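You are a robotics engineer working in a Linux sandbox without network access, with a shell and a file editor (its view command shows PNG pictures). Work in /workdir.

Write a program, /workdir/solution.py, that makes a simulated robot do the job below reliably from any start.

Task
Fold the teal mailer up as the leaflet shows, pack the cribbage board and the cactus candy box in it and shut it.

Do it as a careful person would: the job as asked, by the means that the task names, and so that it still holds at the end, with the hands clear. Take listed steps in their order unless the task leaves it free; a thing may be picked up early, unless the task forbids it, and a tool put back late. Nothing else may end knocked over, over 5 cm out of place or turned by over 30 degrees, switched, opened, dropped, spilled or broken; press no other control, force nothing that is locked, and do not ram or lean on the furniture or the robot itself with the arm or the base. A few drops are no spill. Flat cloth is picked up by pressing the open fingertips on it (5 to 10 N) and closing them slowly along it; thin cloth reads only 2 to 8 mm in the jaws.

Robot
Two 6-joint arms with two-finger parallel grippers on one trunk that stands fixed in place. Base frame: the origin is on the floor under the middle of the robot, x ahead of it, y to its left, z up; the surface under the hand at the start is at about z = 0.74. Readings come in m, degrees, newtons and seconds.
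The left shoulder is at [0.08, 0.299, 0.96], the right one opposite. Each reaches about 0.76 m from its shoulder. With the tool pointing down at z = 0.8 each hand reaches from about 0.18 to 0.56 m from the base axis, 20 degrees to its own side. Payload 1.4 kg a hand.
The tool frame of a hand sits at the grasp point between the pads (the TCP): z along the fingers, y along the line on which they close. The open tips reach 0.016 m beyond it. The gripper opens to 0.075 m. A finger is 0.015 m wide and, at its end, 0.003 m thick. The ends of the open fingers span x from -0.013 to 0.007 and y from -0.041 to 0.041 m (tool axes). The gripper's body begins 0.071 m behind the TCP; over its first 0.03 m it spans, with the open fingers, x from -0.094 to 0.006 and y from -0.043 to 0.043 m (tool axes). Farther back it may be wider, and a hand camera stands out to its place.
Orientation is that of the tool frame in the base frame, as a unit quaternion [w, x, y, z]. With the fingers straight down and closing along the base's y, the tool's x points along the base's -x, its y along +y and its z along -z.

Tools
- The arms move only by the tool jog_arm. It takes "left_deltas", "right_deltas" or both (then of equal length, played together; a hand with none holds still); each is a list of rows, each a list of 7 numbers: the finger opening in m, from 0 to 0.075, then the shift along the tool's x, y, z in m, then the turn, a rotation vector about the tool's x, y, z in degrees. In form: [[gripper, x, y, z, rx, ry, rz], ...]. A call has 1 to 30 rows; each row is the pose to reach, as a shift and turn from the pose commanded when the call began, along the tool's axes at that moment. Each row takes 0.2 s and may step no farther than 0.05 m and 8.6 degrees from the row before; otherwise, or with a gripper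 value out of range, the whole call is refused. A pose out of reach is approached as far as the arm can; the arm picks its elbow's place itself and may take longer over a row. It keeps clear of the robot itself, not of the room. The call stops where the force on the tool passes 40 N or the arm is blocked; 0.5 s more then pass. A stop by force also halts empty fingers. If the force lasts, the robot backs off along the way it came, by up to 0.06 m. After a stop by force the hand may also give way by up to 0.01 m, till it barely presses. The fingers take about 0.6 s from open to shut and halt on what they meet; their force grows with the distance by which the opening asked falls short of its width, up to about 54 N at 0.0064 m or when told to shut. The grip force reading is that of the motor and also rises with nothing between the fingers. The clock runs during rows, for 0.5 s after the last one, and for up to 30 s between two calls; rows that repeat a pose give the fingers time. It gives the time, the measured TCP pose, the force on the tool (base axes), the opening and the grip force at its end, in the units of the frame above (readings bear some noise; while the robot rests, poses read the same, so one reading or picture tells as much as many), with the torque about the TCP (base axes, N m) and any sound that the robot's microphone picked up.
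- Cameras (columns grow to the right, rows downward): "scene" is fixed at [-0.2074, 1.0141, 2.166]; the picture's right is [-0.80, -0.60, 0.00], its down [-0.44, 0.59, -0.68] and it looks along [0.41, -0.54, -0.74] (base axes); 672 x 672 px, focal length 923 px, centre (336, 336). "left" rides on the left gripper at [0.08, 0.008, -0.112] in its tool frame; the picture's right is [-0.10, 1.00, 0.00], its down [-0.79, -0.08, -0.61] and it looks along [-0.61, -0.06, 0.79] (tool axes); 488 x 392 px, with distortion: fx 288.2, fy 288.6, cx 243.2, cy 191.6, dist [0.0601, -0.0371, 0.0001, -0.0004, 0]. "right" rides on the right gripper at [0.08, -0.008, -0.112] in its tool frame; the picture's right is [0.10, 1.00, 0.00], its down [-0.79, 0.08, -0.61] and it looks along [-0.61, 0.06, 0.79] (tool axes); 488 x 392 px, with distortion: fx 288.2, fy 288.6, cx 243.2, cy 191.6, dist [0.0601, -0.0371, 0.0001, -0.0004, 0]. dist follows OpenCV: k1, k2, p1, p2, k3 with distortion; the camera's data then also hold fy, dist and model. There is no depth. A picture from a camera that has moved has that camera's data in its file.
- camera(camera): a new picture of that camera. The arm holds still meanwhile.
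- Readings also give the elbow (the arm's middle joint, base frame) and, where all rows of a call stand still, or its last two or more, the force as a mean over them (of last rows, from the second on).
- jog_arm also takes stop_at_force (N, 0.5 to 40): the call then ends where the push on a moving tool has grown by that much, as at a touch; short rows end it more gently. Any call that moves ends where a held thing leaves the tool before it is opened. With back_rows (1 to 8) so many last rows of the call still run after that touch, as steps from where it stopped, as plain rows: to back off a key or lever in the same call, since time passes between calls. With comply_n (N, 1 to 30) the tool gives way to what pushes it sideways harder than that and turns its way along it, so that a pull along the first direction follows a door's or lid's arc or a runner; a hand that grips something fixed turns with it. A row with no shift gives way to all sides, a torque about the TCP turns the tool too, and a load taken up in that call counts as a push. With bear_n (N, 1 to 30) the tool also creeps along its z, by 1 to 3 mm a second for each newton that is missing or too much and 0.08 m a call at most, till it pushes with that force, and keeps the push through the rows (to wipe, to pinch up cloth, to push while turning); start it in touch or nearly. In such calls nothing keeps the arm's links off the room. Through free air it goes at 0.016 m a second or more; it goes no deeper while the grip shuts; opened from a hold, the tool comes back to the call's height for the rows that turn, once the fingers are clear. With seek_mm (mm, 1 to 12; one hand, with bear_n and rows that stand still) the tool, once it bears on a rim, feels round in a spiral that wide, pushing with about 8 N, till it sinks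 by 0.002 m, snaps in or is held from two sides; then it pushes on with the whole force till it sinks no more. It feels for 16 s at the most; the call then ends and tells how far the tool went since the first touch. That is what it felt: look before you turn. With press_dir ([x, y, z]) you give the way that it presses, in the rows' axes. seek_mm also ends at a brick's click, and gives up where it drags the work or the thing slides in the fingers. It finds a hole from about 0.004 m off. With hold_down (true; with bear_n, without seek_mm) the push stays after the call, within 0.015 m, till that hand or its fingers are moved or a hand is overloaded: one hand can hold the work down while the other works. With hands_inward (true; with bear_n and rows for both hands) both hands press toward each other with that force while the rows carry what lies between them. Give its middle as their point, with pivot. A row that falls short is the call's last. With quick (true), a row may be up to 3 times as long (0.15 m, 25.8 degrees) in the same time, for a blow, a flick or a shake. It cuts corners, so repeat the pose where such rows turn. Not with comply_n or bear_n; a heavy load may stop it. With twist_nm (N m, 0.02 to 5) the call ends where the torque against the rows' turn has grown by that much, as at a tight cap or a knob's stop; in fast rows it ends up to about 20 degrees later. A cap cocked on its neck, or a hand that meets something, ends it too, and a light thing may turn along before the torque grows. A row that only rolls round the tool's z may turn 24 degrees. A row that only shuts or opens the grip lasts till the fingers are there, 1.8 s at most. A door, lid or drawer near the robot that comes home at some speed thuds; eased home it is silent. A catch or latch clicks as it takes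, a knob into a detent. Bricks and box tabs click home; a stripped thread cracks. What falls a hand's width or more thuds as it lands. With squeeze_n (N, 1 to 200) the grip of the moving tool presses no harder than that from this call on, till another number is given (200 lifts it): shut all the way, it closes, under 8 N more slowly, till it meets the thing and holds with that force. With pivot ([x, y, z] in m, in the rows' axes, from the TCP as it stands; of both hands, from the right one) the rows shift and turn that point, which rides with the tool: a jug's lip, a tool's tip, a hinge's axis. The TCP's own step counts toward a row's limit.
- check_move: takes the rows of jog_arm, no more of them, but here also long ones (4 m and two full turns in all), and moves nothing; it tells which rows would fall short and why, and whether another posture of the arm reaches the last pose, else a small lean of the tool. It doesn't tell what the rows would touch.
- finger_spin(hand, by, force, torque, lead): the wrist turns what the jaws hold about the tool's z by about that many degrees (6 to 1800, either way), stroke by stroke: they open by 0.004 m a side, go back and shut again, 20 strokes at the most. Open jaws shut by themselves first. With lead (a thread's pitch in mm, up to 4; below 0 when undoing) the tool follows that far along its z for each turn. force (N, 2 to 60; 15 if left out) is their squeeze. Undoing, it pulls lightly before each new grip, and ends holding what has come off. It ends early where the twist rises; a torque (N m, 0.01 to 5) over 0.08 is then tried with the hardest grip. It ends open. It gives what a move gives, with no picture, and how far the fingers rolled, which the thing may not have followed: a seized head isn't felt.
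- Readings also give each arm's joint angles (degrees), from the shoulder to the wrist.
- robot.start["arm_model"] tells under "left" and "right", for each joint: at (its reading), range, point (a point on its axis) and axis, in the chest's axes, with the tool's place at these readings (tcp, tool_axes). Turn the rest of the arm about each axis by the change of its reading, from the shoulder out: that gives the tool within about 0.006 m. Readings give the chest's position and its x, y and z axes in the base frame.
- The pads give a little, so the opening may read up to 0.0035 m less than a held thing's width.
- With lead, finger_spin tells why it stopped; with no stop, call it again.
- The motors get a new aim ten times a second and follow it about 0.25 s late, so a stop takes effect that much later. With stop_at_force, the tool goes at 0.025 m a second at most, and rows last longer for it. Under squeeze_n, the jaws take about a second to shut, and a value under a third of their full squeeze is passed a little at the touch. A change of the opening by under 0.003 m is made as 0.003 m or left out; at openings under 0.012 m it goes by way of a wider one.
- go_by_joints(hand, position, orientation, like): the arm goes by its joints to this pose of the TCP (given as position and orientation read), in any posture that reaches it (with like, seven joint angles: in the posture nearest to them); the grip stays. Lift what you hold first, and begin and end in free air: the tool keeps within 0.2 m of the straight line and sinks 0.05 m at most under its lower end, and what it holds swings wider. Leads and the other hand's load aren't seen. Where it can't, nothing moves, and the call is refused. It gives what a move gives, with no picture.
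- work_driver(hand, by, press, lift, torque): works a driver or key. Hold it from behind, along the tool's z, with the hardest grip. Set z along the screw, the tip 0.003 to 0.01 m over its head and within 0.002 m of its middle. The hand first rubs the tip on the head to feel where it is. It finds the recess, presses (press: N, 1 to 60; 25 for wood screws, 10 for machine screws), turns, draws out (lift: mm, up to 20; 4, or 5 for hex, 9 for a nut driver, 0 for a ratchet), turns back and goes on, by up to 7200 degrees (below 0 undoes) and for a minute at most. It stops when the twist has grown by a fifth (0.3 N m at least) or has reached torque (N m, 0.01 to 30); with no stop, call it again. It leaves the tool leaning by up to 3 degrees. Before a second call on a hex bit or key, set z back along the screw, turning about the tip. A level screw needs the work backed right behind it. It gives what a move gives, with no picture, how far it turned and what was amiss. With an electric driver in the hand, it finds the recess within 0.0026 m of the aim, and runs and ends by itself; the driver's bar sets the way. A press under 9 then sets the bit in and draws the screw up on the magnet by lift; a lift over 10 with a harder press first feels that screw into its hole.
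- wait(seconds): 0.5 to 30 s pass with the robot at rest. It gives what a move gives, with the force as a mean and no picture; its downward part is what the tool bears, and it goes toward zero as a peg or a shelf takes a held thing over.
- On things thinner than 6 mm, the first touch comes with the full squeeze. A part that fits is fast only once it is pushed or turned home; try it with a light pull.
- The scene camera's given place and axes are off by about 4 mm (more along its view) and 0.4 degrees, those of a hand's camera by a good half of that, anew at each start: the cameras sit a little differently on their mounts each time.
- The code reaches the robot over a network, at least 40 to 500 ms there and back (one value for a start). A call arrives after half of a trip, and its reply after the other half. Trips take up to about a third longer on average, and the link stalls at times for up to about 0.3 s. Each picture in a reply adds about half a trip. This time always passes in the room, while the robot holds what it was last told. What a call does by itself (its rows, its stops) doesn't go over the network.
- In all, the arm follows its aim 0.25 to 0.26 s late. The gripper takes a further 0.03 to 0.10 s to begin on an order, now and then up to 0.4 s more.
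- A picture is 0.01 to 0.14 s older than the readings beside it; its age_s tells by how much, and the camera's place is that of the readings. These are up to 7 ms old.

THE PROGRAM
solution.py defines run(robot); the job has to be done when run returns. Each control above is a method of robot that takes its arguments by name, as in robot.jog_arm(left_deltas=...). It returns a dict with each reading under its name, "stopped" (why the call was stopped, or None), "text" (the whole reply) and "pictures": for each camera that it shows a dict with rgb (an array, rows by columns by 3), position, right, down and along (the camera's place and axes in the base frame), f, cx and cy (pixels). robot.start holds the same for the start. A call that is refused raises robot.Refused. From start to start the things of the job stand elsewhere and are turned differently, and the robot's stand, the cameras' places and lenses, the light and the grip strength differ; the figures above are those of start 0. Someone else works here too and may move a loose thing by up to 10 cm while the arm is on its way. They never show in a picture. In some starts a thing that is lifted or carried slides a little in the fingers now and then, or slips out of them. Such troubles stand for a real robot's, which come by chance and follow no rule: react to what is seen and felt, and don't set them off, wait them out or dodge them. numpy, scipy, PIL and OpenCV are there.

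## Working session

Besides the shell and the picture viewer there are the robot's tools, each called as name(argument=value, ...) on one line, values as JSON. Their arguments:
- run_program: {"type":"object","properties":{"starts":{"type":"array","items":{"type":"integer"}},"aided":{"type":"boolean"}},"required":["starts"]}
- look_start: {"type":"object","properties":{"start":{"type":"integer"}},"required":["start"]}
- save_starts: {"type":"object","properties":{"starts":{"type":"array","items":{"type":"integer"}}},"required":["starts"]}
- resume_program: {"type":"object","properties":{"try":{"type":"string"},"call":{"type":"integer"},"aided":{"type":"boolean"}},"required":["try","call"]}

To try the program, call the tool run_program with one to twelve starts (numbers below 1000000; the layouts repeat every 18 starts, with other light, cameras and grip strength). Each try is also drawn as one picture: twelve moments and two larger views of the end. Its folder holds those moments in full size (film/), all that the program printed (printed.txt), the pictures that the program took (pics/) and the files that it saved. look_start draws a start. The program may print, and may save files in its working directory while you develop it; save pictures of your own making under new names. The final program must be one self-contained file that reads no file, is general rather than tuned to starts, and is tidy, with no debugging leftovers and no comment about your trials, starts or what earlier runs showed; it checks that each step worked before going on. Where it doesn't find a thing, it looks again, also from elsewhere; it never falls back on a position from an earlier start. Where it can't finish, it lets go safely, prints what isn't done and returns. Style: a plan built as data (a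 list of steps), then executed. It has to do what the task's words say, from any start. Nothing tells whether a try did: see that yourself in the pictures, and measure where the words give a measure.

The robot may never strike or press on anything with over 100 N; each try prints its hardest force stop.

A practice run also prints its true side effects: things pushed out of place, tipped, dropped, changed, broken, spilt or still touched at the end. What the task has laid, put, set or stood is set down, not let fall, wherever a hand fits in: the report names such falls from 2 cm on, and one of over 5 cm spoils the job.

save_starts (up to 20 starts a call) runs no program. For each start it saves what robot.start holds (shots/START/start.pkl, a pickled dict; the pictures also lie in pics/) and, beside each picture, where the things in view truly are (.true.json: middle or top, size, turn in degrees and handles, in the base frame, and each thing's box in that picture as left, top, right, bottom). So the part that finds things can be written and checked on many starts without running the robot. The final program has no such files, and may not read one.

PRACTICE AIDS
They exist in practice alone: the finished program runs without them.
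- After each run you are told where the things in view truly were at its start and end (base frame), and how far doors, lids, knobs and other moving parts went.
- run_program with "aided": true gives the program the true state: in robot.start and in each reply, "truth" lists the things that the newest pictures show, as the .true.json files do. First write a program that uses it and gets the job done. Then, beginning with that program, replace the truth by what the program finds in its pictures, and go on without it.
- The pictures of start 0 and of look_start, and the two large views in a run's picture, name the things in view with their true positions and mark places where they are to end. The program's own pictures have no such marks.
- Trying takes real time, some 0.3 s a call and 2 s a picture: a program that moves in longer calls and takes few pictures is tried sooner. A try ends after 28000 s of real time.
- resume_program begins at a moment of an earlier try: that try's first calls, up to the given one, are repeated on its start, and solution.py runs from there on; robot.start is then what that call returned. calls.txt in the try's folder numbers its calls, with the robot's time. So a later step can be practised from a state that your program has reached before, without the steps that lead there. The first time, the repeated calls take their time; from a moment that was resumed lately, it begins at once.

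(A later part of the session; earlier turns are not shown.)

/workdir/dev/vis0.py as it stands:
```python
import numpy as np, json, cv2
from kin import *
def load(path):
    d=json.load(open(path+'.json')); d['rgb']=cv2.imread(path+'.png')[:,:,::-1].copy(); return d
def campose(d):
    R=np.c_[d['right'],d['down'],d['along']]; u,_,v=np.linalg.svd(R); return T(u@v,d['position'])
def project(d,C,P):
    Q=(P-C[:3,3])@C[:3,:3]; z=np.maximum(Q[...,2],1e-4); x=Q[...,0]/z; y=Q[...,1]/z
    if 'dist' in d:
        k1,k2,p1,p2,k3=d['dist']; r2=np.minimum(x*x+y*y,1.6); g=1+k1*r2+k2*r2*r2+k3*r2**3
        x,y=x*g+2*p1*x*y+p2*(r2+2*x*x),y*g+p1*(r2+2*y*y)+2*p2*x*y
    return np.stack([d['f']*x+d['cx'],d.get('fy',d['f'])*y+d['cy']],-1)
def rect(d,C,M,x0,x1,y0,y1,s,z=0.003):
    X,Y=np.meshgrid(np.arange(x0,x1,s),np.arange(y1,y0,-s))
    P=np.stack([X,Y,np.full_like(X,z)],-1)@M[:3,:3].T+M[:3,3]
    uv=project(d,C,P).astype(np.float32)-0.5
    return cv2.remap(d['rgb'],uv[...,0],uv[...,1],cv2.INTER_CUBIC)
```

```bash
cd /workdir; cat dev/ops.py
```

```text
from bot3 import *
A=np.array; L='left'; R='right'; Z=A((0,0,1.))
def here(b,h,off=(0,0,0)): return (inv(b.M)@b.tip(h)@np.r_[A(off)/1000,1])[:3]*1000
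def hol(g): return A((0,g/2+3,0))
def stroke(b,x,roll,g1,Fd=19,Flat=5):
    """first stroke on the flat front wall"""
    Q=b.Q; o=lambda a:(180,0,a); lif=A((0,-37.5,0)); ye=-114.6
    b.go(left=Q((x,ye-6,25),o(-4),lif),gl=.075); b.look(L,quiet=1)
    b.go(left=Q((x,ye-6,5),o(-4),lif)); b.look(L,quiet=1); b.at[L]=lif/1000
    b.go(left=Q((x,ye-6,-1),o(-4),lif),Fl=(0,0,-2),v=.005,hold=0)
    b.go(left=Q((x,ye+9,-1),o(-4),lif),Fl=(0,2,-2),v=.005)
    p=here(b,L,hol(75)); p[2]=3; b.at[L]=A((0,.028,0))
    b.go(left=Q(p,o(-2.3),hol(75)),Fl=(0,0,-Fd),hold=0); b.go(Fl=(0,Flat,-Fd),hold=0)
    b.go(left=Q(p,o(-2.3),hol(75)),gl=.069,hold=2); b.show('sq',[L],hol(72)); p[1]-=2
    rollup(b,p,-2.3,roll,69,g1,3); b.w.x[48:51]+=b.M[:3,1]*.006; leave(b,p,roll,g1)
def rollup(b,p,a0,a1,g0,g1,parts=1,lx=0):
    o=lambda a:(180,lx*max(a,0)/a1,a); b.at[L]=hol(g0)/1000
    for t in np.split(np.linspace(0,1,7)[1:],parts):
        an=a0+(a1-a0)*t; gs=g0+(g1-g0)*t
        b.go(left=[b.Q(p-[0,4*k,0],o(a),hol(g+2)) for k,a,g in zip(t,an,gs)],gl=list(gs/1000),Tl=(-.4,0,0),w=2.5); b.show(f'r{an[-1]:.0f}',[L],hol(gs[-1]+2))
def leave(b,p,a,g,back=22):
    o=lambda a:(180,0,a); p=here(b,L,hol(g+2)); p[2]=3
    b.go(left=b.Q(p,o(a-back),hol(g+2)),Tl=(0,0,0),Fl=(0,0,-8),hold=0)
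    b.go(left=b.Q(p+[0,2,0],o(a-back),hol(75)),gl=.075,hold=2)
    b.go(left=b.Q(p+[0,4,8],o(0),hol(75)),Fl=(0,0,0)); b.show('up',[L]); b.w.loosen(4,2); b.look(L); b.where()
def seat(b,x,d,Fd):
    o=(180,0,-1); p=A((x,-51.5+d+3,3.)); b.at[L]=hol(75)/1000
    b.go(left=b.Q(p+4*Z,o,hol(75)),gl=.075); b.go(left=b.Q(p,o,hol(75)),Fl=(0,0,-Fd),v=.005,hold=0); return p,o
def stroke2(b,x,roll,d=11,Fd=18):
    p,o=seat(b,x,d,Fd); g=63*np.cos(rad(b.ang['fw']))+d-5; b.go(Fl=(0,3,-Fd),hold=0)
    b.go(left=b.Q(p-[0,1,0],o,hol(g+2)),gl=g/1000,hold=3); b.show('sq',[L],hol(g+2)); p[1]-=2
    rollup(b,p,0,roll,g,g-11,3,-8); leave(b,p,roll,g-11)
def shut(b,x,end,d=5,Fd=15):
    p,o=seat(b,x,d,Fd); g=63*np.cos(rad(b.ang['fw']))+d; oo=lambda a:(180,0,a)
    b.go(left=b.Q(p,o,hol(g)),gl=g/1000,hold=2); b.show('sq',[L],hol(g)); p[1]=-51.5+1.5+3
    for t in np.split(np.linspace(0,1,7)[1:],3):
        gs=g*(1-t); an=2+8*t
        b.go(left=[b.Q(p,oo(a),hol(k+3)) for a,k in zip(an,gs)],gl=list(gs/1000),v=.003,hold=2); b.show('close',[L],hol(gs[-1]+3))
    b.at[L]=np.zeros(3); c=A((x,-51.5,1.5)); off=(0,0,3)
    b.go(left=b.Q(c,oo(end),off),Fl=(0,0,-10),Tl=(-.4,0,0),w=2.5); b.show('end',[L],off)
    b.go(left=b.Q(c,oo(0),off),Fl=(0,0,-5),Tl=(0,0,0),w=2.5); b.show('back',[L],off)
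    b.go(gl=.03,hold=3); b.go(left=b.Q(c+80*Z,oo(0)),Fl=(0,0,0)); b.show('up',[L]); b.w.loosen(4,2); b.look(L); b.where()
def contact(ang,n,E,u,o,s):
    """pose data of a closed fingertip pushing panel n's outer face; E edge point, u direction edge->crease (panel coords)"""
    f=frames(ang)[n]; e=at(ang,n,*E); nz=f[:3,2]; a=ori(*o)[:,2]; uu=f[:3,:2]@A(u,float)
    p=e+s*(a if a@nz<0 else uu); return p,corner(o,nz),nz
def sweep(b,h,angf,n,E,u,of,angles,s=15,T=2,Nr=0,other={},**kw):
    Ps=[];Fs=[]
    for a in angles:
        p,c,nz=contact(angf(a),n,E,u,of(a),s); Ps.append(b.Q(p,of(a),c)); Fs.append(nz*T+Nr*frames(angf(a))[n][:3,:2]@A(u,float))
    b.at[h]=np.zeros(3); b.go(**{h:Ps,'F'+h[0]:Fs},**other,**kw); return c
def press(b,h,p,o,F,look=True):
    c=corner(o,(0,0,-1)); p=A(p,float); b.at[h]=c/1000
    b.go(**{h:b.Q(p+12*Z,o,c)})
    if look: b.look(h,quiet=1)
    b.go(**{h:b.Q(p,o,c)},v=.006,hold=0,free=False); b.go(**{'F'+h[0]:(0,0,-F)},hold=0)
def touch_edge(b,h,p,u,o,c,N,gap=0):
    Q=b.Q; p=A(p,float); u=A(u,float); b.at[h]=A(c)/1000; k=h[0]; mv=lambda P,**kw:b.go(**{h:Q(P,o,c)},**kw)
    mv(p-6*u+14*Z,**{'g'+k:gap}); b.look(h,quiet=1); mv(p-6*u+4*Z,v=.01)
    mv(p-6*u-Z,v=.005,hold=0,**{'F'+k:-2*Z}); mv(p+2*u-Z,v=.004,**{'F'+k:(N+1)*u-2*Z})
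def wait(b,t):
    b.last=b.r.wait(seconds=t); b.note(b.last.get('truth',[]))
def inplane(a,lx,az=180):
    """tool in the plane of a wall rolled by a about x, leaning by lx along the wall"""
    return Rx(-a)@Ry(lx)@ori(az)
def QR(b,p,Rm,off=(0,0,0)): return b.M@T(Rm,A(p,float)/1000)@T(None,-A(off,float)/1000)
def shut2(b,x,end=52,d=5,Fd=15,t=12,lx=-14):
    p,o=seat(b,x,d,Fd); g=63*np.cos(rad(b.ang['fw']))+d; oo=lambda a:(180,0,a)
    b.go(left=b.Q(p,o,hol(g)),gl=g/1000,hold=2); b.show('sq',[L],hol(g)); p[1]=-51.5+1.5+3
    k=np.linspace(0,1,7)[1:]; gs=g*(1-k); an=2+8*k
    b.go(left=[QR(b,p+Z*1.5*t_,inplane(a,lx*t_),hol(g_+3)) for a,g_,t_ in zip(an,gs,k)],gl=list(gs/1000),v=.003,hold=2); b.show('close',[L],hol(gs[-1]+3))
    b.at[L]=np.zeros(3); c=A((x,-51.5,1.5)); off=(0,0,5)
    b.go(left=[QR(b,c,inplane(a,lx),off) for a in(20,end)],Fl=(0,0,-5),Tl=(-.25,0,0),w=4); b.show('end',[L],off)
    wait(b,t); b.show('held',[L],off)
    b.go(left=[QR(b,c,inplane(a,lx),off) for a in(20,-3)],Fl=(0,0,-2),Tl=(0,0,0),w=4); b.show('back',[L],off)
    b.go(gl=.03,hold=3); b.go(left=b.Q(c+80*Z,oo(0)),Fl=(0,0,0)); b.show('up',[L]); b.w.loosen(4,2); b.look(L); b.where()
def park(b,h,c,yaw,to,toyaw):
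    G=lambda p,y,z:T(ori(y),(p[0],p[1],.74+z)); k='g'+h[0]
    b.go(**{h:G(c,yaw,.10),k:.075}); b.go(**{h:G(c,yaw,.004)}); b.go(**{k:.03},hold=3); b.go(**{h:[G(c,yaw,.06),G(to,toyaw,.06),G(to,toyaw,.005)]}); b.go(**{k:.075},hold=3); b.go(**{h:G(to,toyaw,.10)})
def grasp_front(b,h,x,az,depth=22,lx=0):
    a=np.clip(b.ang['fw']-90,-25,0); c=A((x,-51.5,1.5)); G=lambda d:QR(b,c,inplane(a,lx,az),(0,0,d)); k='g'+h[0]
    b.go(**{h:G(80),k:.03}); b.look(h,quiet=1); b.go(**{h:G(depth)}); b.go(**{k:0},hold=3); b.show('grasp',[h])
def rolled(b,G,r):
    piv=A((88*np.sign(r),0,0))/1000; return b.M@T(Ry(r),piv-Ry(r)@piv)@inv(b.M)@G
def backwall(b):
    Q=b.Q; o=(290,-57,-18); cc=corner(o,(0,0,-1))
    b.go(left=Q((-190,215,70),o,cc),gl=0); b.look(L,quiet=1)
    grasp_front(b,R,30,0); g=b.des[R]
    b.go(right=rolled(b,g,11),left=Q((-110,228,30),o,cc),w=3); b.show('tilt',[R])
    b.go(left=[Q((-95,228,4),o,cc),Q((-48,228,4),o,cc)],v=.015); b.show('under',[L],cc)
    b.go(right=rolled(b,g,1),w=3); oR=(0,0,-2); c=A((0,-18,0)); b.at[R]=c/1000
    b.go(right=Q((30,-33,14),oR,c),gr=.03,hold=2); b.show('rel',[R],c); b.go(right=Q((30,-33,3),oR,c),v=.006,hold=0,free=False); b.go(Fr=(0,0,-22),hold=0); b.show('press',[R],c); b.cam(L)
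    Ps=[];Fs=[]
    for k,(w,l,y) in enumerate([(25,12,'e'),(42,18,'e'),(58,16,195),(70,10,150),(80,5,103),(102,0,103)],1):
        ang=dict(bw=w,l=l); t=min(1,k/4); o=A((290,-57,-18))*(1-t)+A((262,-51,16))*t
        if y=='e': p,c,nz=contact(ang,'tf',(-72.6,224),(1,0),o,26); F=.5
        else: n='l' if y>114 else 'bw'; nz=frames(ang)[n][:3,2]; p=at(ang,n,-60,y); c=corner(o,nz); F=1 if k<5 else 2.5
        Ps.append(Q(p+3*Z,o,c)); Fs.append(F*nz)
    b.at[L]=np.zeros(3); b.go(left=Ps,Fl=Fs,v=.015); b.show('swept',[L],c); wait(b,4)
    b.go(left=[Q((-62,72,52),o,c),Q((-150,135,80),o)],Fl=(0,0,0),v=.02); p=here(b,R); b.go(right=[Q(p+[0,-4,10],oR),Q(p+[0,-10,85],oR)],Fr=(0,0,0),gr=.04); b.show('free')
def overbend_front(b,x,Mt,end=53,lx=-14,t=12):
    grasp_front(b,L,x,180,20,lx); c=A((x,-51.5,1.5)); E=lambda a:T(inplane(a,lx),c/1000)@T(None,(0,0,-.020)); M0=b.M; Mt=Mt.copy(); Mt[2,3]=M0[2,3]; a0=np.clip(b.ang['fw']-90,-25,0)
    b.go(left=[interp(M0,Mt,u)@E(a0*(1-u)) for u in(.5,1)],w=4,v=.012); setbox(b,Mt,0,0); b.M0=b.M; b.show('moved',[L]); b.at[L]=np.zeros(3)
    b.go(left=[b.M@E(a) for a in(20,38,end)],Fl=(0,0,-2),Tl=(-.15,0,0),w=4); b.show('end',[L]); wait(b,t); b.show('held',[L])
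    b.go(left=[b.M@E(a) for a in(38,20,-4)],Fl=(0,0,0),Tl=(0,0,0),w=4); b.show('back',[L]); b.go(gl=.03,hold=2); b.go(left=b.M@E(-4)@T(None,(0,0,-.07))); b.w.loosen(5,3); b.look(L); b.where()
def setbox(b,Mt,mm=6,deg=3):
    w=b.w; w.x[48:50]=Mt[:2,3]; w.x[53]=np.arctan2(Mt[1,0],Mt[0,0]); w.loosen(mm,deg)
def overbend_back(b,h,Mt,top=143,t=12):
    s=-1 if h==L else 1; k='g'+h[0]
    E=lambda th,d=0:T(Rx(th-90)@Ry(s*30)@ori(0 if s<0 else 180),at(dict(bw=th),'bw',s*109,51.5+37,1.5)/1000)@T(None,(0,0,-d/1000))
    th=b.ang['bw']; tw=lambda G:T(Rz(s*6)@Rx(6)@G[:3,:3],G[:3,3])
    b.go(**{h:b.M@tw(E(th,55)),k:.03}); b.look(h); b.go(**{h:b.M@tw(E(th))},v=.015); b.show('at',[h]); b.cam(h); b.go(**{k:0},hold=3); b.show('grasp',[h])
    M0=b.M; Mt=Mt.copy(); Mt[2,3]=M0[2,3]
    b.go(**{h:[interp(M0,Mt,u)@E(th+6+(95-th-6)*u) for u in(.25,.5,.75,1)]},w=4,v=.012); setbox(b,Mt,0,0); b.M0=b.M; b.show('moved',[h])
    for a in(120,132,top):
        b.go(**{h:[b.M@E(a-6),b.M@E(a)]},w=4); b.show(f'a{a}',[h])
    b.cam('scene'); wait(b,t); b.show('held',[h])
    b.go(**{h:[b.M@E(a) for a in(130,115,100,85)]},w=4); b.show('back',[h]); b.go(**{k:.03},hold=2); b.go(**{h:b.M@E(85,70)}); b.show('free',[h]); b.w.loosen(6,3); b.look(h); b.where()
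def other(h): return R if h==L else L
def sgn(h): return -1 if h==L else 1
def mir(o,s): return tuple(o) if s<0 else (180-o[0],-o[1],o[2])
def wallgrip(h,x,lean,a=0,d=0,z=32):
    s=sgn(h); return T(inplane(a,s*lean,0 if s>0 else 180),at(dict(fw=90+a),'fw',s*x,-51.5-z,1.5)/1000)@T(None,(0,0,-d/1000))
def hold_front(b,h,x,lean,Mt,F=5):
    k='g'+h[0]; a=np.clip(b.ang['fw']-90,-25,0); G=lambda a,d:wallgrip(h,x,lean,a,d); b.at[h]=np.zeros(3)
    b.go(**{h:b.M@G(a,65),k:.03}); b.look(h); b.go(**{h:b.M@G(a,0)}); b.show('at',[h]); b.go(**{k:0},hold=3); b.show('grasp',[h])
    M0=b.M; Mt=Mt.copy(); Mt[2,3]=M0[2,3]
    b.go(**{h:[interp(M0,Mt,u)@G(a*(1-u),0) for u in(.5,1)]},w=4,v=.012); setbox(b,Mt,4,2); b.M0=b.M; b.show('moved',[h])
    b.look(h); b.where(); b.go(**{'F'+h[0]:(0,0,-F)},hold=0)
def carry(b,h,Mt,F=5):
    M0=b.M; Mt=Mt.copy(); Mt[2,3]=M0[2,3]; G=inv(M0)@b.des[h]; k='F'+h[0]
    b.go(**{k:(0,0,0)},hold=0); b.go(**{h:[interp(M0,Mt,u)@G for u in(.5,1)]},w=4,v=.015); setbox(b,Mt,3,1.5); b.M0=b.M; b.go(**{k:(0,0,-F)},hold=0); b.show('carried',[h])
def unhold(b,h):
    b.go(**{'F'+h[0]:(0,0,0)},hold=0); b.go(**{'g'+h[0]:.03},hold=2); b.go(**{h:b.des[h]@T(None,(0,0,-.07))})
EARK={-1:[340,-10,-28,320,-26,-10,312,-36,-2],1:[250,-54,3,280,-52,-7,339,-26,-24]}
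def ear(b,h,t,top=148,hold=6,r=34,zc=22):
    s=sgn(h); n=h[0]+'fb'[t>0]+'e'; k=h[0]
    def P(th,dr=0):
        ang=dict(b.ang,**{n:th}); nz=frames(ang)[n][:3,2]; o=mir([np.interp(th,(-10,65,148),EARK[t][i::3]) for i in range(3)],s)
        return b.Q(at(ang,n,s*(85+r+dr),t*(51.5+zc)),o,corner(o,nz)),nz
    up=lambda G,d:G@T(None,(0,0,-d/1000))
    b.at[h]=np.zeros(3); b.go(**{h:up(P(-20)[0],70),'g'+k:0}); b.look(h); b.go(**{h:P(-20)[0]},v=.02); b.show('behind',[h]); b.cam(h)
    for ths in((0,20,40),(60,80,100),(120,135,top)):
        b.go(**{h:[P(th)[0] for th in ths],'F'+k:[P(th)[1]*np.interp(th,(0,40,140),(0,1,1.5)) for th in ths]},v=.01); b.show(f'{n}{ths[-1]}',[h])
    b.cam(h); wait(b,hold); b.show('held',[h])
    b.go(**{h:[P(th)[0] for th in(125,100,75)]+[up(P(70)[0],70)],'F'+k:(0,0,0)},v=.015); b.show('free',[h])
def nudge(b,h):
    s=sgn(h); o=mir((255,-58,8),s)
    def P(a): ang=dict(bw=a); nz=frames(ang)['bw'][:3,2]; return b.Q(at(ang,'bw',s*72,51.5+48),o,corner(o,nz))
    b.go(**{h:[b.Q((s*170,40,80),o),b.Q((s*150,95,55),o),P(55)]}); b.go(**{h:P(90),'F'+h[0]:(0,-.7,0)},v=.008,hold=2); b.show('nudge',[h])
    b.go(**{h:[P(60),b.Q((s*170,90,60),o)],'F'+h[0]:(0,0,0)},v=.015); b.show('off',[])
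def flap_under(b,h,y=-8):
    s=sgn(h); g=other(h); k=h[0]; Q=b.Q; o=(270,s*52,0); cc=corner(o,(0,0,-1)); G=b.des[g]; b.at[h]=np.zeros(3)
    b.go(**{h:Q((s*250,y,60),o,cc),'g'+k:0}); b.look(h)
    b.go(**{g:rolled(b,G,-s*7),'F'+g[0]:(0,0,0),h:Q((s*238,y,20),o,cc)},w=3); b.show('tilt',[g])
    b.go(**{h:[Q((s*235,y,4),o,cc),Q((s*197,y,4),o,cc)]},v=.015); b.show('under',[h],cc); b.cam(h)
    b.go(**{g:G,'F'+g[0]:(0,0,-5)},w=3); b.show('down',[g])
def flap_up(b,h,y=-8):
    s=sgn(h); k=h[0]; Q=b.Q
    for part in([(15,3),(30,6)],[(45,9),(60,10)],[(75,10),(90,12)]):
        Ps=[];Fs=[]
        for w,e in part:
            ang={k+'ow':w,k+'wt':e,k+'iw':e}; t=np.clip((w-30)/60,0,1); o=(270,s*(52-17*t),-28*t)
            p,c,nz=contact(ang,k+'iw',(s*219.5,y),(-s,0),o,25); Ps.append(Q(p,o,c)); Fs.append(.8*nz)
        b.go(**{h:Ps,'F'+k:Fs},v=.015); b.show(f'w{w}',[h],c)
    b.cam(h)
def side_roll(b,h,y=-3,ly=-32):
    s=sgn(h); k=h[0]; Q=b.Q; g=50; off=(0,s*(g/2+1.5),0); b.at[h]=A(off)/1000
    def P(psi,lam,r=37):
        ang={k+'ow':90,k+'wt':psi/2,k+'iw':psi/2}; nz=frames(ang)[k+'iw'][:3,2]
        return Q(at(ang,k+'iw',s*(158.1+r),y,-1.5),(270,s*lam,ly),off),nz*1.5
    b.go(**{h:P(30,35)[0],'g'+k:[g/1000]},v=.004,hold=2); b.show('open',[h],off)
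    for part in([(50,35),(70,33)],[(90,25)]):
        b.go(**{h:[P(*a)[0] for a in part],'F'+k:[P(*a)[1] for a in part]},v=.01); b.show(f'psi{part[-1][0]}',[h],off)
    b.cam(h); off=(0,-s*g/2,0)
    for z,lam in((40,15),(28,6),(20,0)):
        b.go(**{h:Q((s*90.5,y,z),(270,s*lam,ly),off),'F'+k:(0,0,-1.5)},v=.01); b.show(f'z{z}',[h],off)
    b.cam(h); b.at[h]=np.zeros(3)
    for gs in((42,34),(26,18),(13,)):
        b.go(**{h:[Q((s*90.5,y,20),(270,0,ly),(0,-s*max(g,10)/2,0)) for g in gs],'g'+k:list(A(gs)/1000),'F'+k:(0,0,0)},v=.003,hold=3); b.show(f'g{gs[-1]}',[h])

def press_ear(b,h,F=7,r=19,o=(180,-32,-22)):
    s=sgn(h); k=h[0]; o=mir(o,s); c=A((0,corner(o,(0,0,-1))[1],0)); b.at[h]=np.zeros(3)
    P=lambda a,dz=0:b.Q(at(dict(b.ang,bw=a),k+'be',s*(85+r),111.7,1.5)+dz*Z,o,c); a=b.ang['bw']
    b.go(**{h:P(a,35),'g'+k:0}); b.look(h); b.go(**{h:P(a,0)},v=.006,hold=0,free=False); b.go(**{'F'+k:(0,0,-3)},hold=1); b.show('on',[h])
    b.go(**{h:P(93),'F'+k:(0,-1,-F)},v=.004,hold=2); b.show('pressed',[h]); b.cam(h)
def eargrip(s,th,d=0): return T(Rx(th-90)@Ry(s*30)@ori(0 if s<0 else 180),at(dict(bw=th),'bw',s*109,51.5+37,1.5)/1000)@T(None,(0,0,-d/1000))
def hold_ear(b,h,Mt,F=5,to=91):
    s=sgn(h); k='g'+h[0]; E=lambda *a:eargrip(s,*a); th=b.ang['bw']; b.at[h]=np.zeros(3)
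    b.go(**{h:b.M@E(th,55),k:.03}); b.look(h); b.go(**{h:b.M@E(th)},v=.015); b.show('at',[h]); b.go(**{k:0},hold=3); b.show('grasp',[h])
    M0=b.M; Mt=Mt.copy(); Mt[2,3]=M0[2,3]
    b.go(**{h:[interp(M0,Mt,u)@E(th+(to-th)*u) for u in(.25,.5,.75,1)]},w=4,v=.012); setbox(b,Mt,4,2); b.M0=b.M; b.go(**{'F'+h[0]:(0,0,-F)},hold=0); b.show('moved',[h])
def side_press(b,h,Fs=(5,10,15,20)):
    s=sgn(h); k=h[0]; o=mir((180,0,-15),s); Q=b.Q; p=here(b,h); x=p[0]
    b.go(**{'g'+k:.026},hold=2); b.go(**{h:T(None,(0,0,.068))@b.des[h]}); b.travel(**{h:Q((x,0,90),o),'g'+k:0}); b.cam(h); b.at[h]=np.zeros(3)
    b.go(**{h:Q((x,0,68),o)},v=.006,free=False); b.show('top',[h])
    for F in Fs: b.go(**{'F'+k:(0,0,-F)},hold=2); b.show(f'F{F}',[h])
    b.go(**{h:Q((x,0,100),o),'F'+k:(0,0,0)}); b.show('off',[h])
def side_lock(b,h,y=-3,ly=-32):
    s=sgn(h); k=h[0]; P=lambda z,l=0:b.Q((s*84.5,y,z),(270,s*l,ly)); b.heard=''; pr=lambda:print('     ',b.ang[k+'wt'],b.ang[k+'iw'])
    b.go(**{'g'+k:.0095},hold=5); b.show('light',[h]); pr()
    b.go(**{h:[P(20,-4),P(16,4),P(12,0)]},v=.003,w=2); b.show('drag',[h]); pr(); x=here(b,h)[0]
    b.go(**{'g'+k:.026},hold=2); b.go(**{h:T(None,(0,0,.075))@b.des[h]}); b.show('free',[h]); pr()
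    if 'click' in b.heard: return True
    o=mir((180,0,-20),s); b.travel(**{h:b.Q((x-s*3,0,85),o),'g'+k:0}); b.go(**{h:b.Q((x-s*3,0,68),o)},v=.006,free=False,hold=0)
    b.go(**{'F'+k:(0,0,-10)},hold=2); b.show('press',[h]); pr(); b.go(**{h:b.Q((x,0,100),o),'F'+k:(0,0,0)}); b.show('off',[h]); pr()
    return 'click' in b.heard
def unear(b,h):
    unhold(b,h); b.go(**{h:T(None,b.M[:3,0]*sgn(h)*.04)@b.des[h]})
```

```bash
cd /workdir; cat dev/kin.py dev/card.py dev/est.py
```

```text
import numpy as np
from scipy.spatial.transform import Rotation as Rot
def rv(v): 
    v=np.asarray(v,float); a=np.linalg.norm(v)
    if a<1e-12: return np.eye(3)
    k=v/a; K=np.array([[0,-k[2],k[1]],[k[2],0,-k[0]],[-k[1],k[0],0]])
    return np.eye(3)+np.sin(a)*K+(1-np.cos(a))*K@K
def logR(R): return Rot.from_matrix(R).as_rotvec()
def Rx(d): return rv([np.radians(d),0,0])
def Ry(d): return rv([0,np.radians(d),0])
def Rz(d): return rv([0,0,np.radians(d)])
def T(R=None,p=(0,0,0)):
    M=np.eye(4)
    if R is not None: M[:3,:3]=R
    M[:3,3]=p; return M
def inv(M): return T(M[:3,:3].T,-M[:3,:3].T@M[:3,3])
def q2R(q): return Rot.from_quat([q[1],q[2],q[3],q[0]]).as_matrix()
def R2q(R):
    q=Rot.from_matrix(R).as_quat(); return [float(q[3]),float(q[0]),float(q[1]),float(q[2])]
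DOWN=np.diag([-1.,1,-1])
def tool(z,x):
    z=np.array(z,float); z/=np.linalg.norm(z); x=np.array(x,float); x-=z*(x@z); x/=np.linalg.norm(x)
    return np.c_[x,np.cross(z,x),z]
IDX=[0,1,3,4,5,6]
class Arm:
    def __init__(s,start,hand):
        m=start['arm_model'][hand]; c=np.array(start['chest position'])
        s.q0=np.radians(np.array(m['at'])[IDX]); s.lim=np.radians(np.array(m['range'])[IDX])
        s.pt=np.array(m['point'])[IDX]+c; a=np.array(m['axis'])[IDX]; s.ax=a/np.linalg.norm(a,axis=1)[:,None]
        R=np.array(m['tool_axes']).T; u,_,v=np.linalg.svd(R)
        s.T0=T(u@v,np.array(m['tcp'])+c)
    def fk(s,q,full=False):
        M=np.eye(4); P=[];A=[]
        for i in range(6):
            P.append(M[:3,:3]@s.pt[i]+M[:3,3]); A.append(M[:3,:3]@s.ax[i])
            R=rv(s.ax[i]*(q[i]-s.q0[i])); M=M@T(R,s.pt[i]-R@s.pt[i])
        M=M@s.T0
        if not full: return M
        P=np.array(P);A=np.array(A)
        J=np.r_[np.cross(A,M[:3,3]-P).T,A.T]
        return M,J,P
    def ik(s,G,q=None,n=60,margin=0):
        if q is None: q=s.seed(G)
        q=np.array(q,float); W=np.array([1,1,1,.2,.2,.2])
        lo=s.lim[:,0]+np.radians(margin);hi=s.lim[:,1]-np.radians(margin)
        for i in range(n):
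            M,J,_=s.fk(q,True)
            e=np.r_[G[:3,3]-M[:3,3],logR(G[:3,:3]@M[:3,:3].T)]*W
            if np.linalg.norm(e)<1e-5: break
            J=J*W[:,None]
            d=np.linalg.solve(J.T@J+1e-5*np.eye(6),J.T@e)
            d*=min(1,0.4/np.abs(d).max())
            q=np.clip(q+d,lo,hi)
        return q,np.linalg.norm(e)
    def seed(s,G):
        w=G[:3,3]-0.17*G[:3,2]-s.pt[0]; a=np.arctan2(w[1],w[0])*s.ax[0][2]
        return np.r_[a,np.radians([35,90,50,90,0])]
import numpy as np, cv2
from kin import *
from vis0 import project, campose, load
from scipy.ndimage import map_coordinates
TH=0.003
def sym(half): return half+[(-x,y) for x,y in half[::-1]]
def symy(half): return half+[(x,-y) for x,y in half[::-1]]
def build(outl):
    P={}
    def add(n,par,piv,ax,poly): P[n]=dict(parent=par,piv=np.array([*piv,1.5])/1000,ax=np.array([*ax,0.]),poly=np.array(poly,float)/1000)
    add('base',None,(0,0),(1,0),sym([(88.3,-51.5),(88.3,51.5)]))
    add('fw','base',(0,-51.5),(-1,0),outl['fw'])
    add('bw','base',(0,51.5),(1,0),outl['bw'])
    add('l','bw',(0,114.6),(1,0),outl['l'])
    add('tf','l',(0,214),(1,0),outl['tf'])
    for s,c in((1,'r'),(-1,'l')):
        m=lambda poly,t=1:[(s*x,t*y) for x,y in poly][::s*t]
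        add(c+'fe','fw',(s*85,0),(0,-s),m(outl['ear'],-1))
        add(c+'be','bw',(s*85,0),(0,-s),m(outl['ear']))
        add(c+'ow','base',(s*88.3,0),(0,-s),m(outl['ow']))
        add(c+'wt',c+'ow',(s*151.3,0),(0,-s),m(outl['wt']))
        add(c+'iw',c+'wt',(s*158.1,0),(0,-s),m(outl['iw']))
        add(c+'lw','l',(s*77.3,0),(0,-s),m(outl['lw']))
    return P
OUT=dict(fw=sym([(85.5,-114.6),(85.5,-51.5)]),bw=sym([(85.5,51.5),(85.5,114.6)]),l=sym([(78.1,114.6),(78.1,214.2)]),
 tf=sym([(72.6,214),(72.5,252),(66.4,265.4),(53,271.6)]),
 ear=[(85,55),(128,55),(132.4,58.5),(132.4,96.8),(107,111.4),(85,112.4)],
 ow=symy([(88.3,-53.3),(152.3,-53.1)]),wt=symy([(151.3,-48.8),(158.1,-48.8)]),iw=symy([(158.1,-48.8),(219.5,-45.9)]),
 lw=[(77.3,115.6),(97.9,123.3),(118.5,141.5),(131.2,159.8),(131,189.4),(77.3,208.2)])
PAN=build(OUT)
def frames(ang,PAN=None):
    PAN=PAN or globals()['PAN']
    F={}
    for n,p in PAN.items():
        if p['parent'] is None: F[n]=np.eye(4); continue
        R=rv(p['ax']*np.radians(ang.get(n,0.))); F[n]=F[p['parent']]@T(R,p['piv']-R@p['piv'])
    if ang.get('_root'): A=inv(F[ang['_root']]); F={n:A@f for n,f in F.items()}
    return F
def inside(poly,q,m=0):
    e=np.roll(poly,-1,0)-poly; n=np.c_[e[:,1],-e[:,0]]; n/=np.linalg.norm(n,axis=1)[:,None]
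    return (q@n.T-(poly*n).sum(1)<m).all(-1)
def flat_edges(PAN,step=0.004):
    pts=[];nr=[];own=[]
    for n,p in PAN.items():
        poly=p['poly']
        for k,(a,b) in enumerate(zip(poly,np.roll(poly,-1,0))):
            L=np.linalg.norm(b-a); t=(b-a)/L; nn=np.array([t[1],-t[0]]); N=max(1,int(L/step))
            for j in range(N):
                q=a+t*L*(j+.5)/N
                if any(inside(o['poly'],q+nn*0.005) for o in PAN.values()): continue
                if n=='fw' and abs(q[0])<.014: continue
                if n[1:]=='iw' and abs(q[1])<.011: continue
                pts.append(q);nr.append(nn);own.append((n,k))
    return np.array(pts),np.array(nr),own
def teal(rgb):
    f=rgb.astype(np.float32); return (f[...,1]+f[...,2])/2-f[...,0]
def fit_flat(d,C,M,ranges=(25,15,8,4,3,2),show=False,PAN=PAN):
    """C: camera pose in base; returns camera pose in mailer frame"""
    pts,nr,own=flat_edges(PAN); P=np.c_[pts,np.full(len(pts),TH)]; N=np.c_[nr,np.zeros(len(nr))]
    X0=inv(M)@C; X=X0.copy(); f=d['rgb'].astype(np.float32); te=teal(d['rgb']); val=f.max(2); h,w=te.shape
    rel=te/(val+10)
    for rg in ranges:
        uv=project(d,X,P); tg=project(d,X,P+np.cross([0,0,1],N)*1e-3)-uv; n=np.c_[tg[:,1],-tg[:,0]]; n/=np.linalg.norm(n,axis=1)[:,None]+1e-12
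        n*=np.sign(((project(d,X,P+N*1e-3)-uv)*n).sum(1))[:,None]
        s=np.arange(-rg-3,rg+3.1,.5); S=uv[:,None]+n[:,None]*s[None,:,None]-.5
        samp=lambda im:map_coordinates(im,[S[...,1],S[...,0]],order=1,cval=np.nan)
        r=samp(rel); g=samp(np.maximum(te,0))
        sc=g[:,:-4]-g[:,4:]; sc=sc[:,4:-4]
        ok=(r[:,:-12]>.2)&(r[:,12:]<.1)
        sc=np.nan_to_num(sc); j=np.where(ok,sc,0).argmax(1); i=np.arange(len(j)); good=ok[i,j]&(j>0)&(j<sc.shape[1]-1)
        good&=((P-X[:3,3])@X[:3,2]>0.03)
        out=np.nanmin(np.stack([r[i,np.minimum(j+k,r.shape[1]-1)] for k in (12,14,16,18,20,24)]),0); good&=out<-.12
        j=np.clip(j,1,sc.shape[1]-2); a,b,c=sc[i,j-1],sc[i,j],sc[i,j+1]
        off=s[j+6]+.5*np.clip(.5*(a-c)/np.minimum(a-2*b+c,-1e-6),-1,1)
        tgt=uv+n*(off[:,None]+.3)
        for it in range(4):
            res=lambda Y:((project(d,Y,P[good])-tgt[good])*n[good]).sum(1)
            e=res(X); up=lambda v:X@T(rv(v[3:]),v[:3])
            J=np.array([(res(up(np.eye(6)[k]*1e-5))-e)/1e-5 for k in range(6)]).T
            W=1/(1+(e/max(rg/4,.5))**2)
            D=inv(X0)@X; x=np.r_[D[:3,3],logR(D[:3,:3])]; Pr=np.diag(1/np.array([.015]*3+[.06]*3)**2)
            X=up(-np.linalg.solve(J.T@(J*W[:,None])+Pr,J.T@(W*e)+Pr@x))
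    e=res(X)
    return X,dict(n=int(good.sum()),rms=float(np.sqrt(np.median(e**2))),tgt=tgt,good=good,own=own,P=P,N=N)
def backproj(d,X,uv,z=TH):
    K=np.array([[d['f'],0,d['cx']],[0,d.get('fy',d['f']),d['cy']],[0,0,1]])
    q=cv2.undistortPoints(np.array(uv,float).reshape(-1,1,2),K,np.array(d.get('dist',np.zeros(5)),float)).reshape(-1,2)
    r=np.c_[q,np.ones(len(q))]@X[:3,:3].T
    return X[:3,3]+r*((z-X[2,3])/r[:,2])[:,None]
NOM={'fw':(0,-82.7),'bw':(0,83.4),'l':(0,164.6),'tf':(0,242.1),'rfe':(107.55,-81.5),'rbe':(107.55,81.6),'row':(120,0),'rwt':(154.9,0),'riw':(188.8,0),'rlw':(100.3,164.2)}
for _k in list(NOM):
    if _k[0]=='r': NOM['l'+_k[1:]]=(-NOM[_k][0],NOM[_k][1])
def short(n): return ''.join(w[0] for w in n.replace('teal mailer ','').split())
def truthM(tr):
    """true pose of the flat blank from the parts' centres"""
    A=[];B=[]
    for t in tr:
        if t['name']=='teal mailer': A.append((0,0));B.append(t['centre'][:2]);y=t['yaw']
        elif 'now' in t and abs(t['now'])<2: A.append(NOM[short(t['name'])]);B.append(t['centre'][:2])
    A=np.array(A)/1000;B=np.array(B); a=(A-A.mean(0))@[1,1j];b=(B-B.mean(0))@[1,1j]
    th=np.degrees(np.angle((b*a.conj()).sum())) if len(A)>2 else y
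    R=Rz(th); return T(R,[*(B.mean(0)-R[:2,:2]@A.mean(0)),0.74])
import numpy as np, cv2
from scipy.ndimage import map_coordinates
from kin import *
from vis0 import campose, project
from card import PAN, frames, inside, TH
from tips import find_tip
H=('left','right'); TIP=T(None,[0,0,.016]); rad=np.radians
NAMES=list(PAN); HINGES=NAMES[1:]
ANC=np.zeros((len(NAMES),len(HINGES)),bool)
for _i,_n in enumerate(NAMES):
    while _n!='base': ANC[_i,HINGES.index(_n)]=True; _n=PAN[_n]['parent']
def se3(v): return T(rv(v[3:]),v[:3])
def dlog(A,B):
    D=inv(A)@B; return np.r_[D[:3,3],logR(D[:3,:3])]
def cut_edges(step=.004):
    out=[]
    def run(i,a,b,test=True):
        a=np.array(a);b=np.array(b); L=np.linalg.norm(b-a); t=(b-a)/L; nn=np.array([t[1],-t[0]]); N=max(1,round(L/step))
        for j in range(N):
            q=a+t*L*(j+.5)/N; n=NAMES[i]
            if test:
                if any(inside(o['poly'],q+nn*.0012) for o in PAN.values()): continue
                if n=='fw' and abs(q[0])<.012: continue
                if n[1:]=='iw' and abs(q[1])<.011: continue
            out.append([i,*q,*nn])
    for i,n in enumerate(NAMES):
        poly=PAN[n]['poly']
        for a,b in zip(poly,np.roll(poly,-1,0)): run(i,a,b)
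    for s in(1,-1):
        c=np.array([(79.2,-11),(79.2,11),(84,11),(84,-11)])[::s]*[s,1]/1000
        for a,b in zip(c,np.roll(c,-1,0)): run(0,a,b,False)
    arc=[(.01*np.cos(a),-.1146+.01*np.sin(a)) for a in rad(np.linspace(160,20,7))]
    for a,b in zip(arc,arc[1:]): run(1,a,b,False)
    o=np.array(out); return o[:,0].astype(int),o[:,1:3],o[:,3:5]
E_OWN,E_P,E_N=cut_edges()
TIP_PIX={'left':((166,162),(322,149)),'right':((166,149),(322,162))}
def rays(d,uv):
    K=np.array([[d['f'],0,d['cx']],[0,d.get('fy',d['f']),d['cy']],[0,0,1]])
    q=cv2.undistortPoints(np.array(uv,float).reshape(-1,1,2),K,np.array(d.get('dist',np.zeros(5)),float)).reshape(-1,2)
    return np.c_[q,np.ones(len(q))]
class World:
    BOX=slice(48,54); ANG=slice(54,70); SC=slice(70,76)
    LOC=np.r_[[.001]*3,rad([.2]*3)]
    def __init__(s,arms):
        s.arm=arms; s.x=np.zeros(76)
        a=np.r_[rad([1.5,2,2,3,3,3]),[.003]*3,rad([.4,.4,1]),[.012]*3,rad([.3,.7,.3]),s.LOC]
        s.P=np.diag(np.r_[a,a,.005,.005,.002,rad([.1,.1,1]),rad([.2]*16),[.003,.003,.006],rad([.3]*3)]**2)
        s.qlast={h:None for h in H}; s.shift={h:[] for h in H}
    def sl(s,h): k=24*H.index(h); return slice(k,k+24)
    def tip(s,h,q,x=None):
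        c=(s.x if x is None else x)[s.sl(h)]; a=s.arm[h]
        F=a.fk(q+c[:6]); F[:3,3]-=a.pt[0]; F=se3(c[12:18])@F; F[:3,3]+=a.pt[0]
        return F@se3(c[6:12]+c[18:])@TIP
    def ik(s,h,G,q):
        a=s.arm[h]
        for i in range(3): q,e=a.ik(a.fk(q)@inv(s.tip(h,q))@G,q)
        return q,e
    def box(s,x=None):
        b=(s.x if x is None else x)[s.BOX]; return T(rv([0,0,b[5]])@rv([b[3],b[4],0]),b[:3])
    def angles(s,x=None): return dict(zip(HINGES,np.degrees((s.x if x is None else x)[s.ANG])))
    def reset(s,i,val,sd):
        s.P[i,:]=0; s.P[:,i]=0; s.P[i,i]=sd**2; s.x[i]=val
    def set_angle(s,n,a,sd): s.reset(54+HINGES.index(n),rad(a),rad(sd))
    def loosen(s,mm,deg,tilt=0):
        for i,v in((48,mm/1e3),(49,mm/1e3),(53,rad(deg))): s.P[i,i]+=v*v
    def moved(s,h,q):
        if s.qlast[h] is not None:
            r=.98*np.exp(-np.linalg.norm(q-s.qlast[h])/rad(60)); k=s.sl(h).start; i=slice(k+18,k+24)
            s.x[i]*=r; s.P[i,:]*=r; s.P[:,i]*=r; s.P[i,i]+=np.diag(s.LOC**2*(1-r*r))
        s.qlast[h]=q
    def see_tips(s,h,d,mount):
        uv=[find_tip(d['rgb'],g,0) for g in TIP_PIX[h]]
        if any(u is None for u in uv): return
        r=rays(d,uv)@mount[:3,:3].T; r/=r[:,2:]; k=.0775/np.linalg.norm(r[0]-r[1])
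        s.shift[h].append(np.array([.0063,.0007,.0126-.016])-(mount[:3,3]+k*r.mean(0)))
    def mount(s,h,m):
        m=m.copy()
        if s.shift[h]: m[:3,3]+=np.median(s.shift[h],0)
        return m
    def camera(s,c,q,m,x):
        return m@se3(x[s.SC]) if c=='scene' else s.tip(c,q,x)@m
    def camera_jac(s,c,q,m,x):
        C=s.camera(c,q,m,x); J=np.zeros((6,len(x))); sl=s.SC if c=='scene' else s.sl(c)
        for i in range(sl.start,sl.stop):
            y=x.copy(); y[i]+=1e-5; D=inv(C)@s.camera(c,q,m,y); J[:,i]=np.r_[D[:3,3],D[2,1],D[0,2],D[1,0]]/1e-5
        return C,J
    def edges(s,d,C,Jc,x):
        B=s.box(x); Fd=frames(s.angles(x)); F=np.array([B@Fd[n] for n in NAMES])
        cam=np.einsum('kji,kj->ki',F[:,:3,:3],C[:3,3]-F[:,:3,3])
        R=F[E_OWN,:3,:3]; z=np.where(cam[E_OWN,2]>TH/2,TH,0)
        P=np.einsum('kij,kj->ki',R,np.c_[E_P,z])+F[E_OWN,:3,3]; N=np.einsum('kij,kj->ki',R[:,:,:2],E_N); Tg=np.cross(R[:,:,2],N)
        view=P-C[:3,3]; ok=(view@C[:3,2]>.03)&(np.abs((view*R[:,:,2]).sum(1))>.2*np.linalg.norm(view,axis=1))
        for k,n in enumerate(NAMES):
            L=(P+N*.0003-F[k,:3,3])@F[k,:3,:3]
            for zz in(0,TH):
                t=(zz-cam[k,2])/(L[:,2]-cam[k,2]+1e-12); hit=cam[k,:2]+t[:,None]*(L[:,:2]-cam[k,:2])
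                ok&=~((t>0)&((1-t)*np.linalg.norm(view,axis=1)>.002)&(E_OWN!=k)&inside(PAN[n]['poly'],hit,.001))
        uv=project(d,C,P); G=np.stack([(project(d,C,P+v)-uv)/1e-5 for v in np.eye(3)*1e-5],-1)
        tg=np.einsum('kij,kj->ki',G,Tg); n=np.c_[tg[:,1],-tg[:,0]]; n/=np.linalg.norm(n,axis=1)[:,None]+1e-12
        g=np.einsum('ki,kij->kj',n,G); sg=np.sign((g*N).sum(1))[:,None]; n*=sg; g*=sg
        J=-np.c_[g@C[:3,:3],np.cross(view,g)@C[:3,:3]]@Jc
        J[:,48:51]=g; m=np.cross(P-B[:3,3],g); J[:,51:53]=m@rv([0,0,x[53]])[:,:2]; J[:,53]=m[:,2]
        for j,nm in enumerate(HINGES):
            f=F[j+1]; ax=f[:3,:3]@PAN[nm]['ax']; pv=f[:3,:3]@PAN[nm]['piv']+f[:3,3]
            J[:,54+j]=ANC[E_OWN,j]*(np.cross(P-pv,g)@ax)
        h,w=d['rgb'].shape[:2]; ok&=(uv>3).all(1)&(uv[:,0]<w-3)&(uv[:,1]<h-3)
        return uv,n,J,ok
    def fit(s,c,d,q,m,draw=None):
        f=d['rgb'].astype(np.float32); te=np.maximum((f[...,1]+f[...,2])/2-f[...,0],0); rel=te/(f.max(2)+10)
        x=s.x.copy(); Pi=np.linalg.inv(s.P); Lp=np.linalg.cholesky(s.P); rng=np.random.default_rng(0); none=dict(n=0,of=0,rms=0,chi=0,ok=False)
        for cap in(45,25,10,4,2.5,2):
            C,Jc=s.camera_jac(c,q,m,x); uv,n,J,ok=s.edges(d,C,Jc,x); uv,n,J=uv[ok],n[ok],J[ok]
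            if len(uv)<10: return none
            Jw=J@Lp; sd=np.linalg.norm(Jw,axis=1)
            if cap>10 and 3*sd.max()<cap/2: continue
            rg=np.clip(3.5*sd,2,cap); R=np.ceil(rg.max())+1
            t=np.arange(-R-3,R+3.1,.5); S=uv[:,None]+n[:,None]*t[None,:,None]-.5
            smp=lambda im:map_coordinates(im,[S[...,1],S[...,0]],order=1,cval=np.nan)
            g=smp(te); r=smp(rel); t=t[6:-6]
            sc=np.nan_to_num((g[:,4:-8]-g[:,8:-4])/(np.maximum(g[:,:-12],g[:,2:-10])+10))*(r[:,1:-11]>.2)
            pk=np.zeros_like(sc,bool); pk[:,1:-1]=(sc[:,1:-1]>=sc[:,:-2])&(sc[:,1:-1]>sc[:,2:])
            cand=pk&(sc>.22)&(np.abs(t)<=rg[:,None]+.5)
            j=np.argsort(-sc*cand,1)[:,:3]; i=np.arange(len(j))[:,None]; have=cand[i,j]
            j=np.clip(j,1,len(t)-2); a,b,e=sc[i,j-1],sc[i,j],sc[i,j+1]
            off=np.where(have,t[j]+.5*np.clip(.5*(a-e)/np.minimum(a-2*b+e,-1e-6),-1,1)+.3,1e3)
            if have[:,0].sum()<10: return none
            dx=np.zeros(len(x)); tol=max(cap/15,.8)
            if cap>=10: dx=s.x-x+Lp@consensus(Jw,off-(J@(s.x-x))[:,None],tol,rng)
            for k in(2,1.4,1):
                res=off-(J@dx)[:,None]; pick=np.abs(res).argmin(1); res=res[i[:,0],pick]; W=1/(1+(res/(k*tol))**2)**2/max(1,tol)**2*(np.abs(res)<20)
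                A=Pi+J.T@(J*W[:,None]); dx=np.linalg.solve(A,J.T@(W*off[i[:,0],pick])+Pi@(s.x-x))
            x=x+dx
        inl=np.abs(res)<1
        info=dict(n=int(inl.sum()),of=len(uv),rms=float(np.sqrt(np.median(res[inl]**2))) if inl.any() else 0,chi=float((x-s.x)@Pi@(x-s.x)))
        info['ok']=info['n']>=max(20,.25*len(uv))
        if draw is not None:
            im=cv2.resize(d['rgb'],None,fx=2,fy=2,interpolation=cv2.INTER_CUBIC)
            for p,k in zip(uv,inl): cv2.circle(im,(int(p[0]*2),int(p[1]*2)),1,(255,255,0) if k else (255,0,0),-1)
            cv2.imwrite(draw,im[:,:,::-1])
        if info['ok']: s.x=x; s.P=np.linalg.inv(A); s.P=(s.P+s.P.T)/2
        return info
def consensus(J,off,tol,rng,N=300):
    """the unit-normal unknowns that put most edge points on one of their candidate offsets"""
    U,S,V=np.linalg.svd(J,full_matrices=False); k=int(np.clip((S>2*tol).sum(),1,16)); B=U[:,:k]*S[:k]
    z=np.zeros((N,k)); P=np.tile(np.eye(k),(N,1,1)); idx=np.nonzero(off[:,0]<500)[0]; a=np.arange(N)
    for step in range(2*k+8):
        i=rng.choice(idx,N); Pb=np.einsum('nij,nj->ni',P,B[i]); var=(Pb*B[i]).sum(1)+tol**2
        r=off[i]-(z*B[i]).sum(1)[:,None]; j=(r**2/var[:,None]/2-rng.gumbel(size=r.shape)).argmin(1); r=r[a,j]
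        K=Pb/var[:,None]*(r*r<9*var)[:,None]; z+=K*r[:,None]; P-=K[:,:,None]*Pb[:,None,:]
    res=np.abs(off[idx][None]-(z@B[idx].T)[:,:,None]).min(2)
    return V[:k].T@z[(np.exp(-(res/tol)**2/2).sum(1)-.7*(z*z).sum(1)).argmax()]
```

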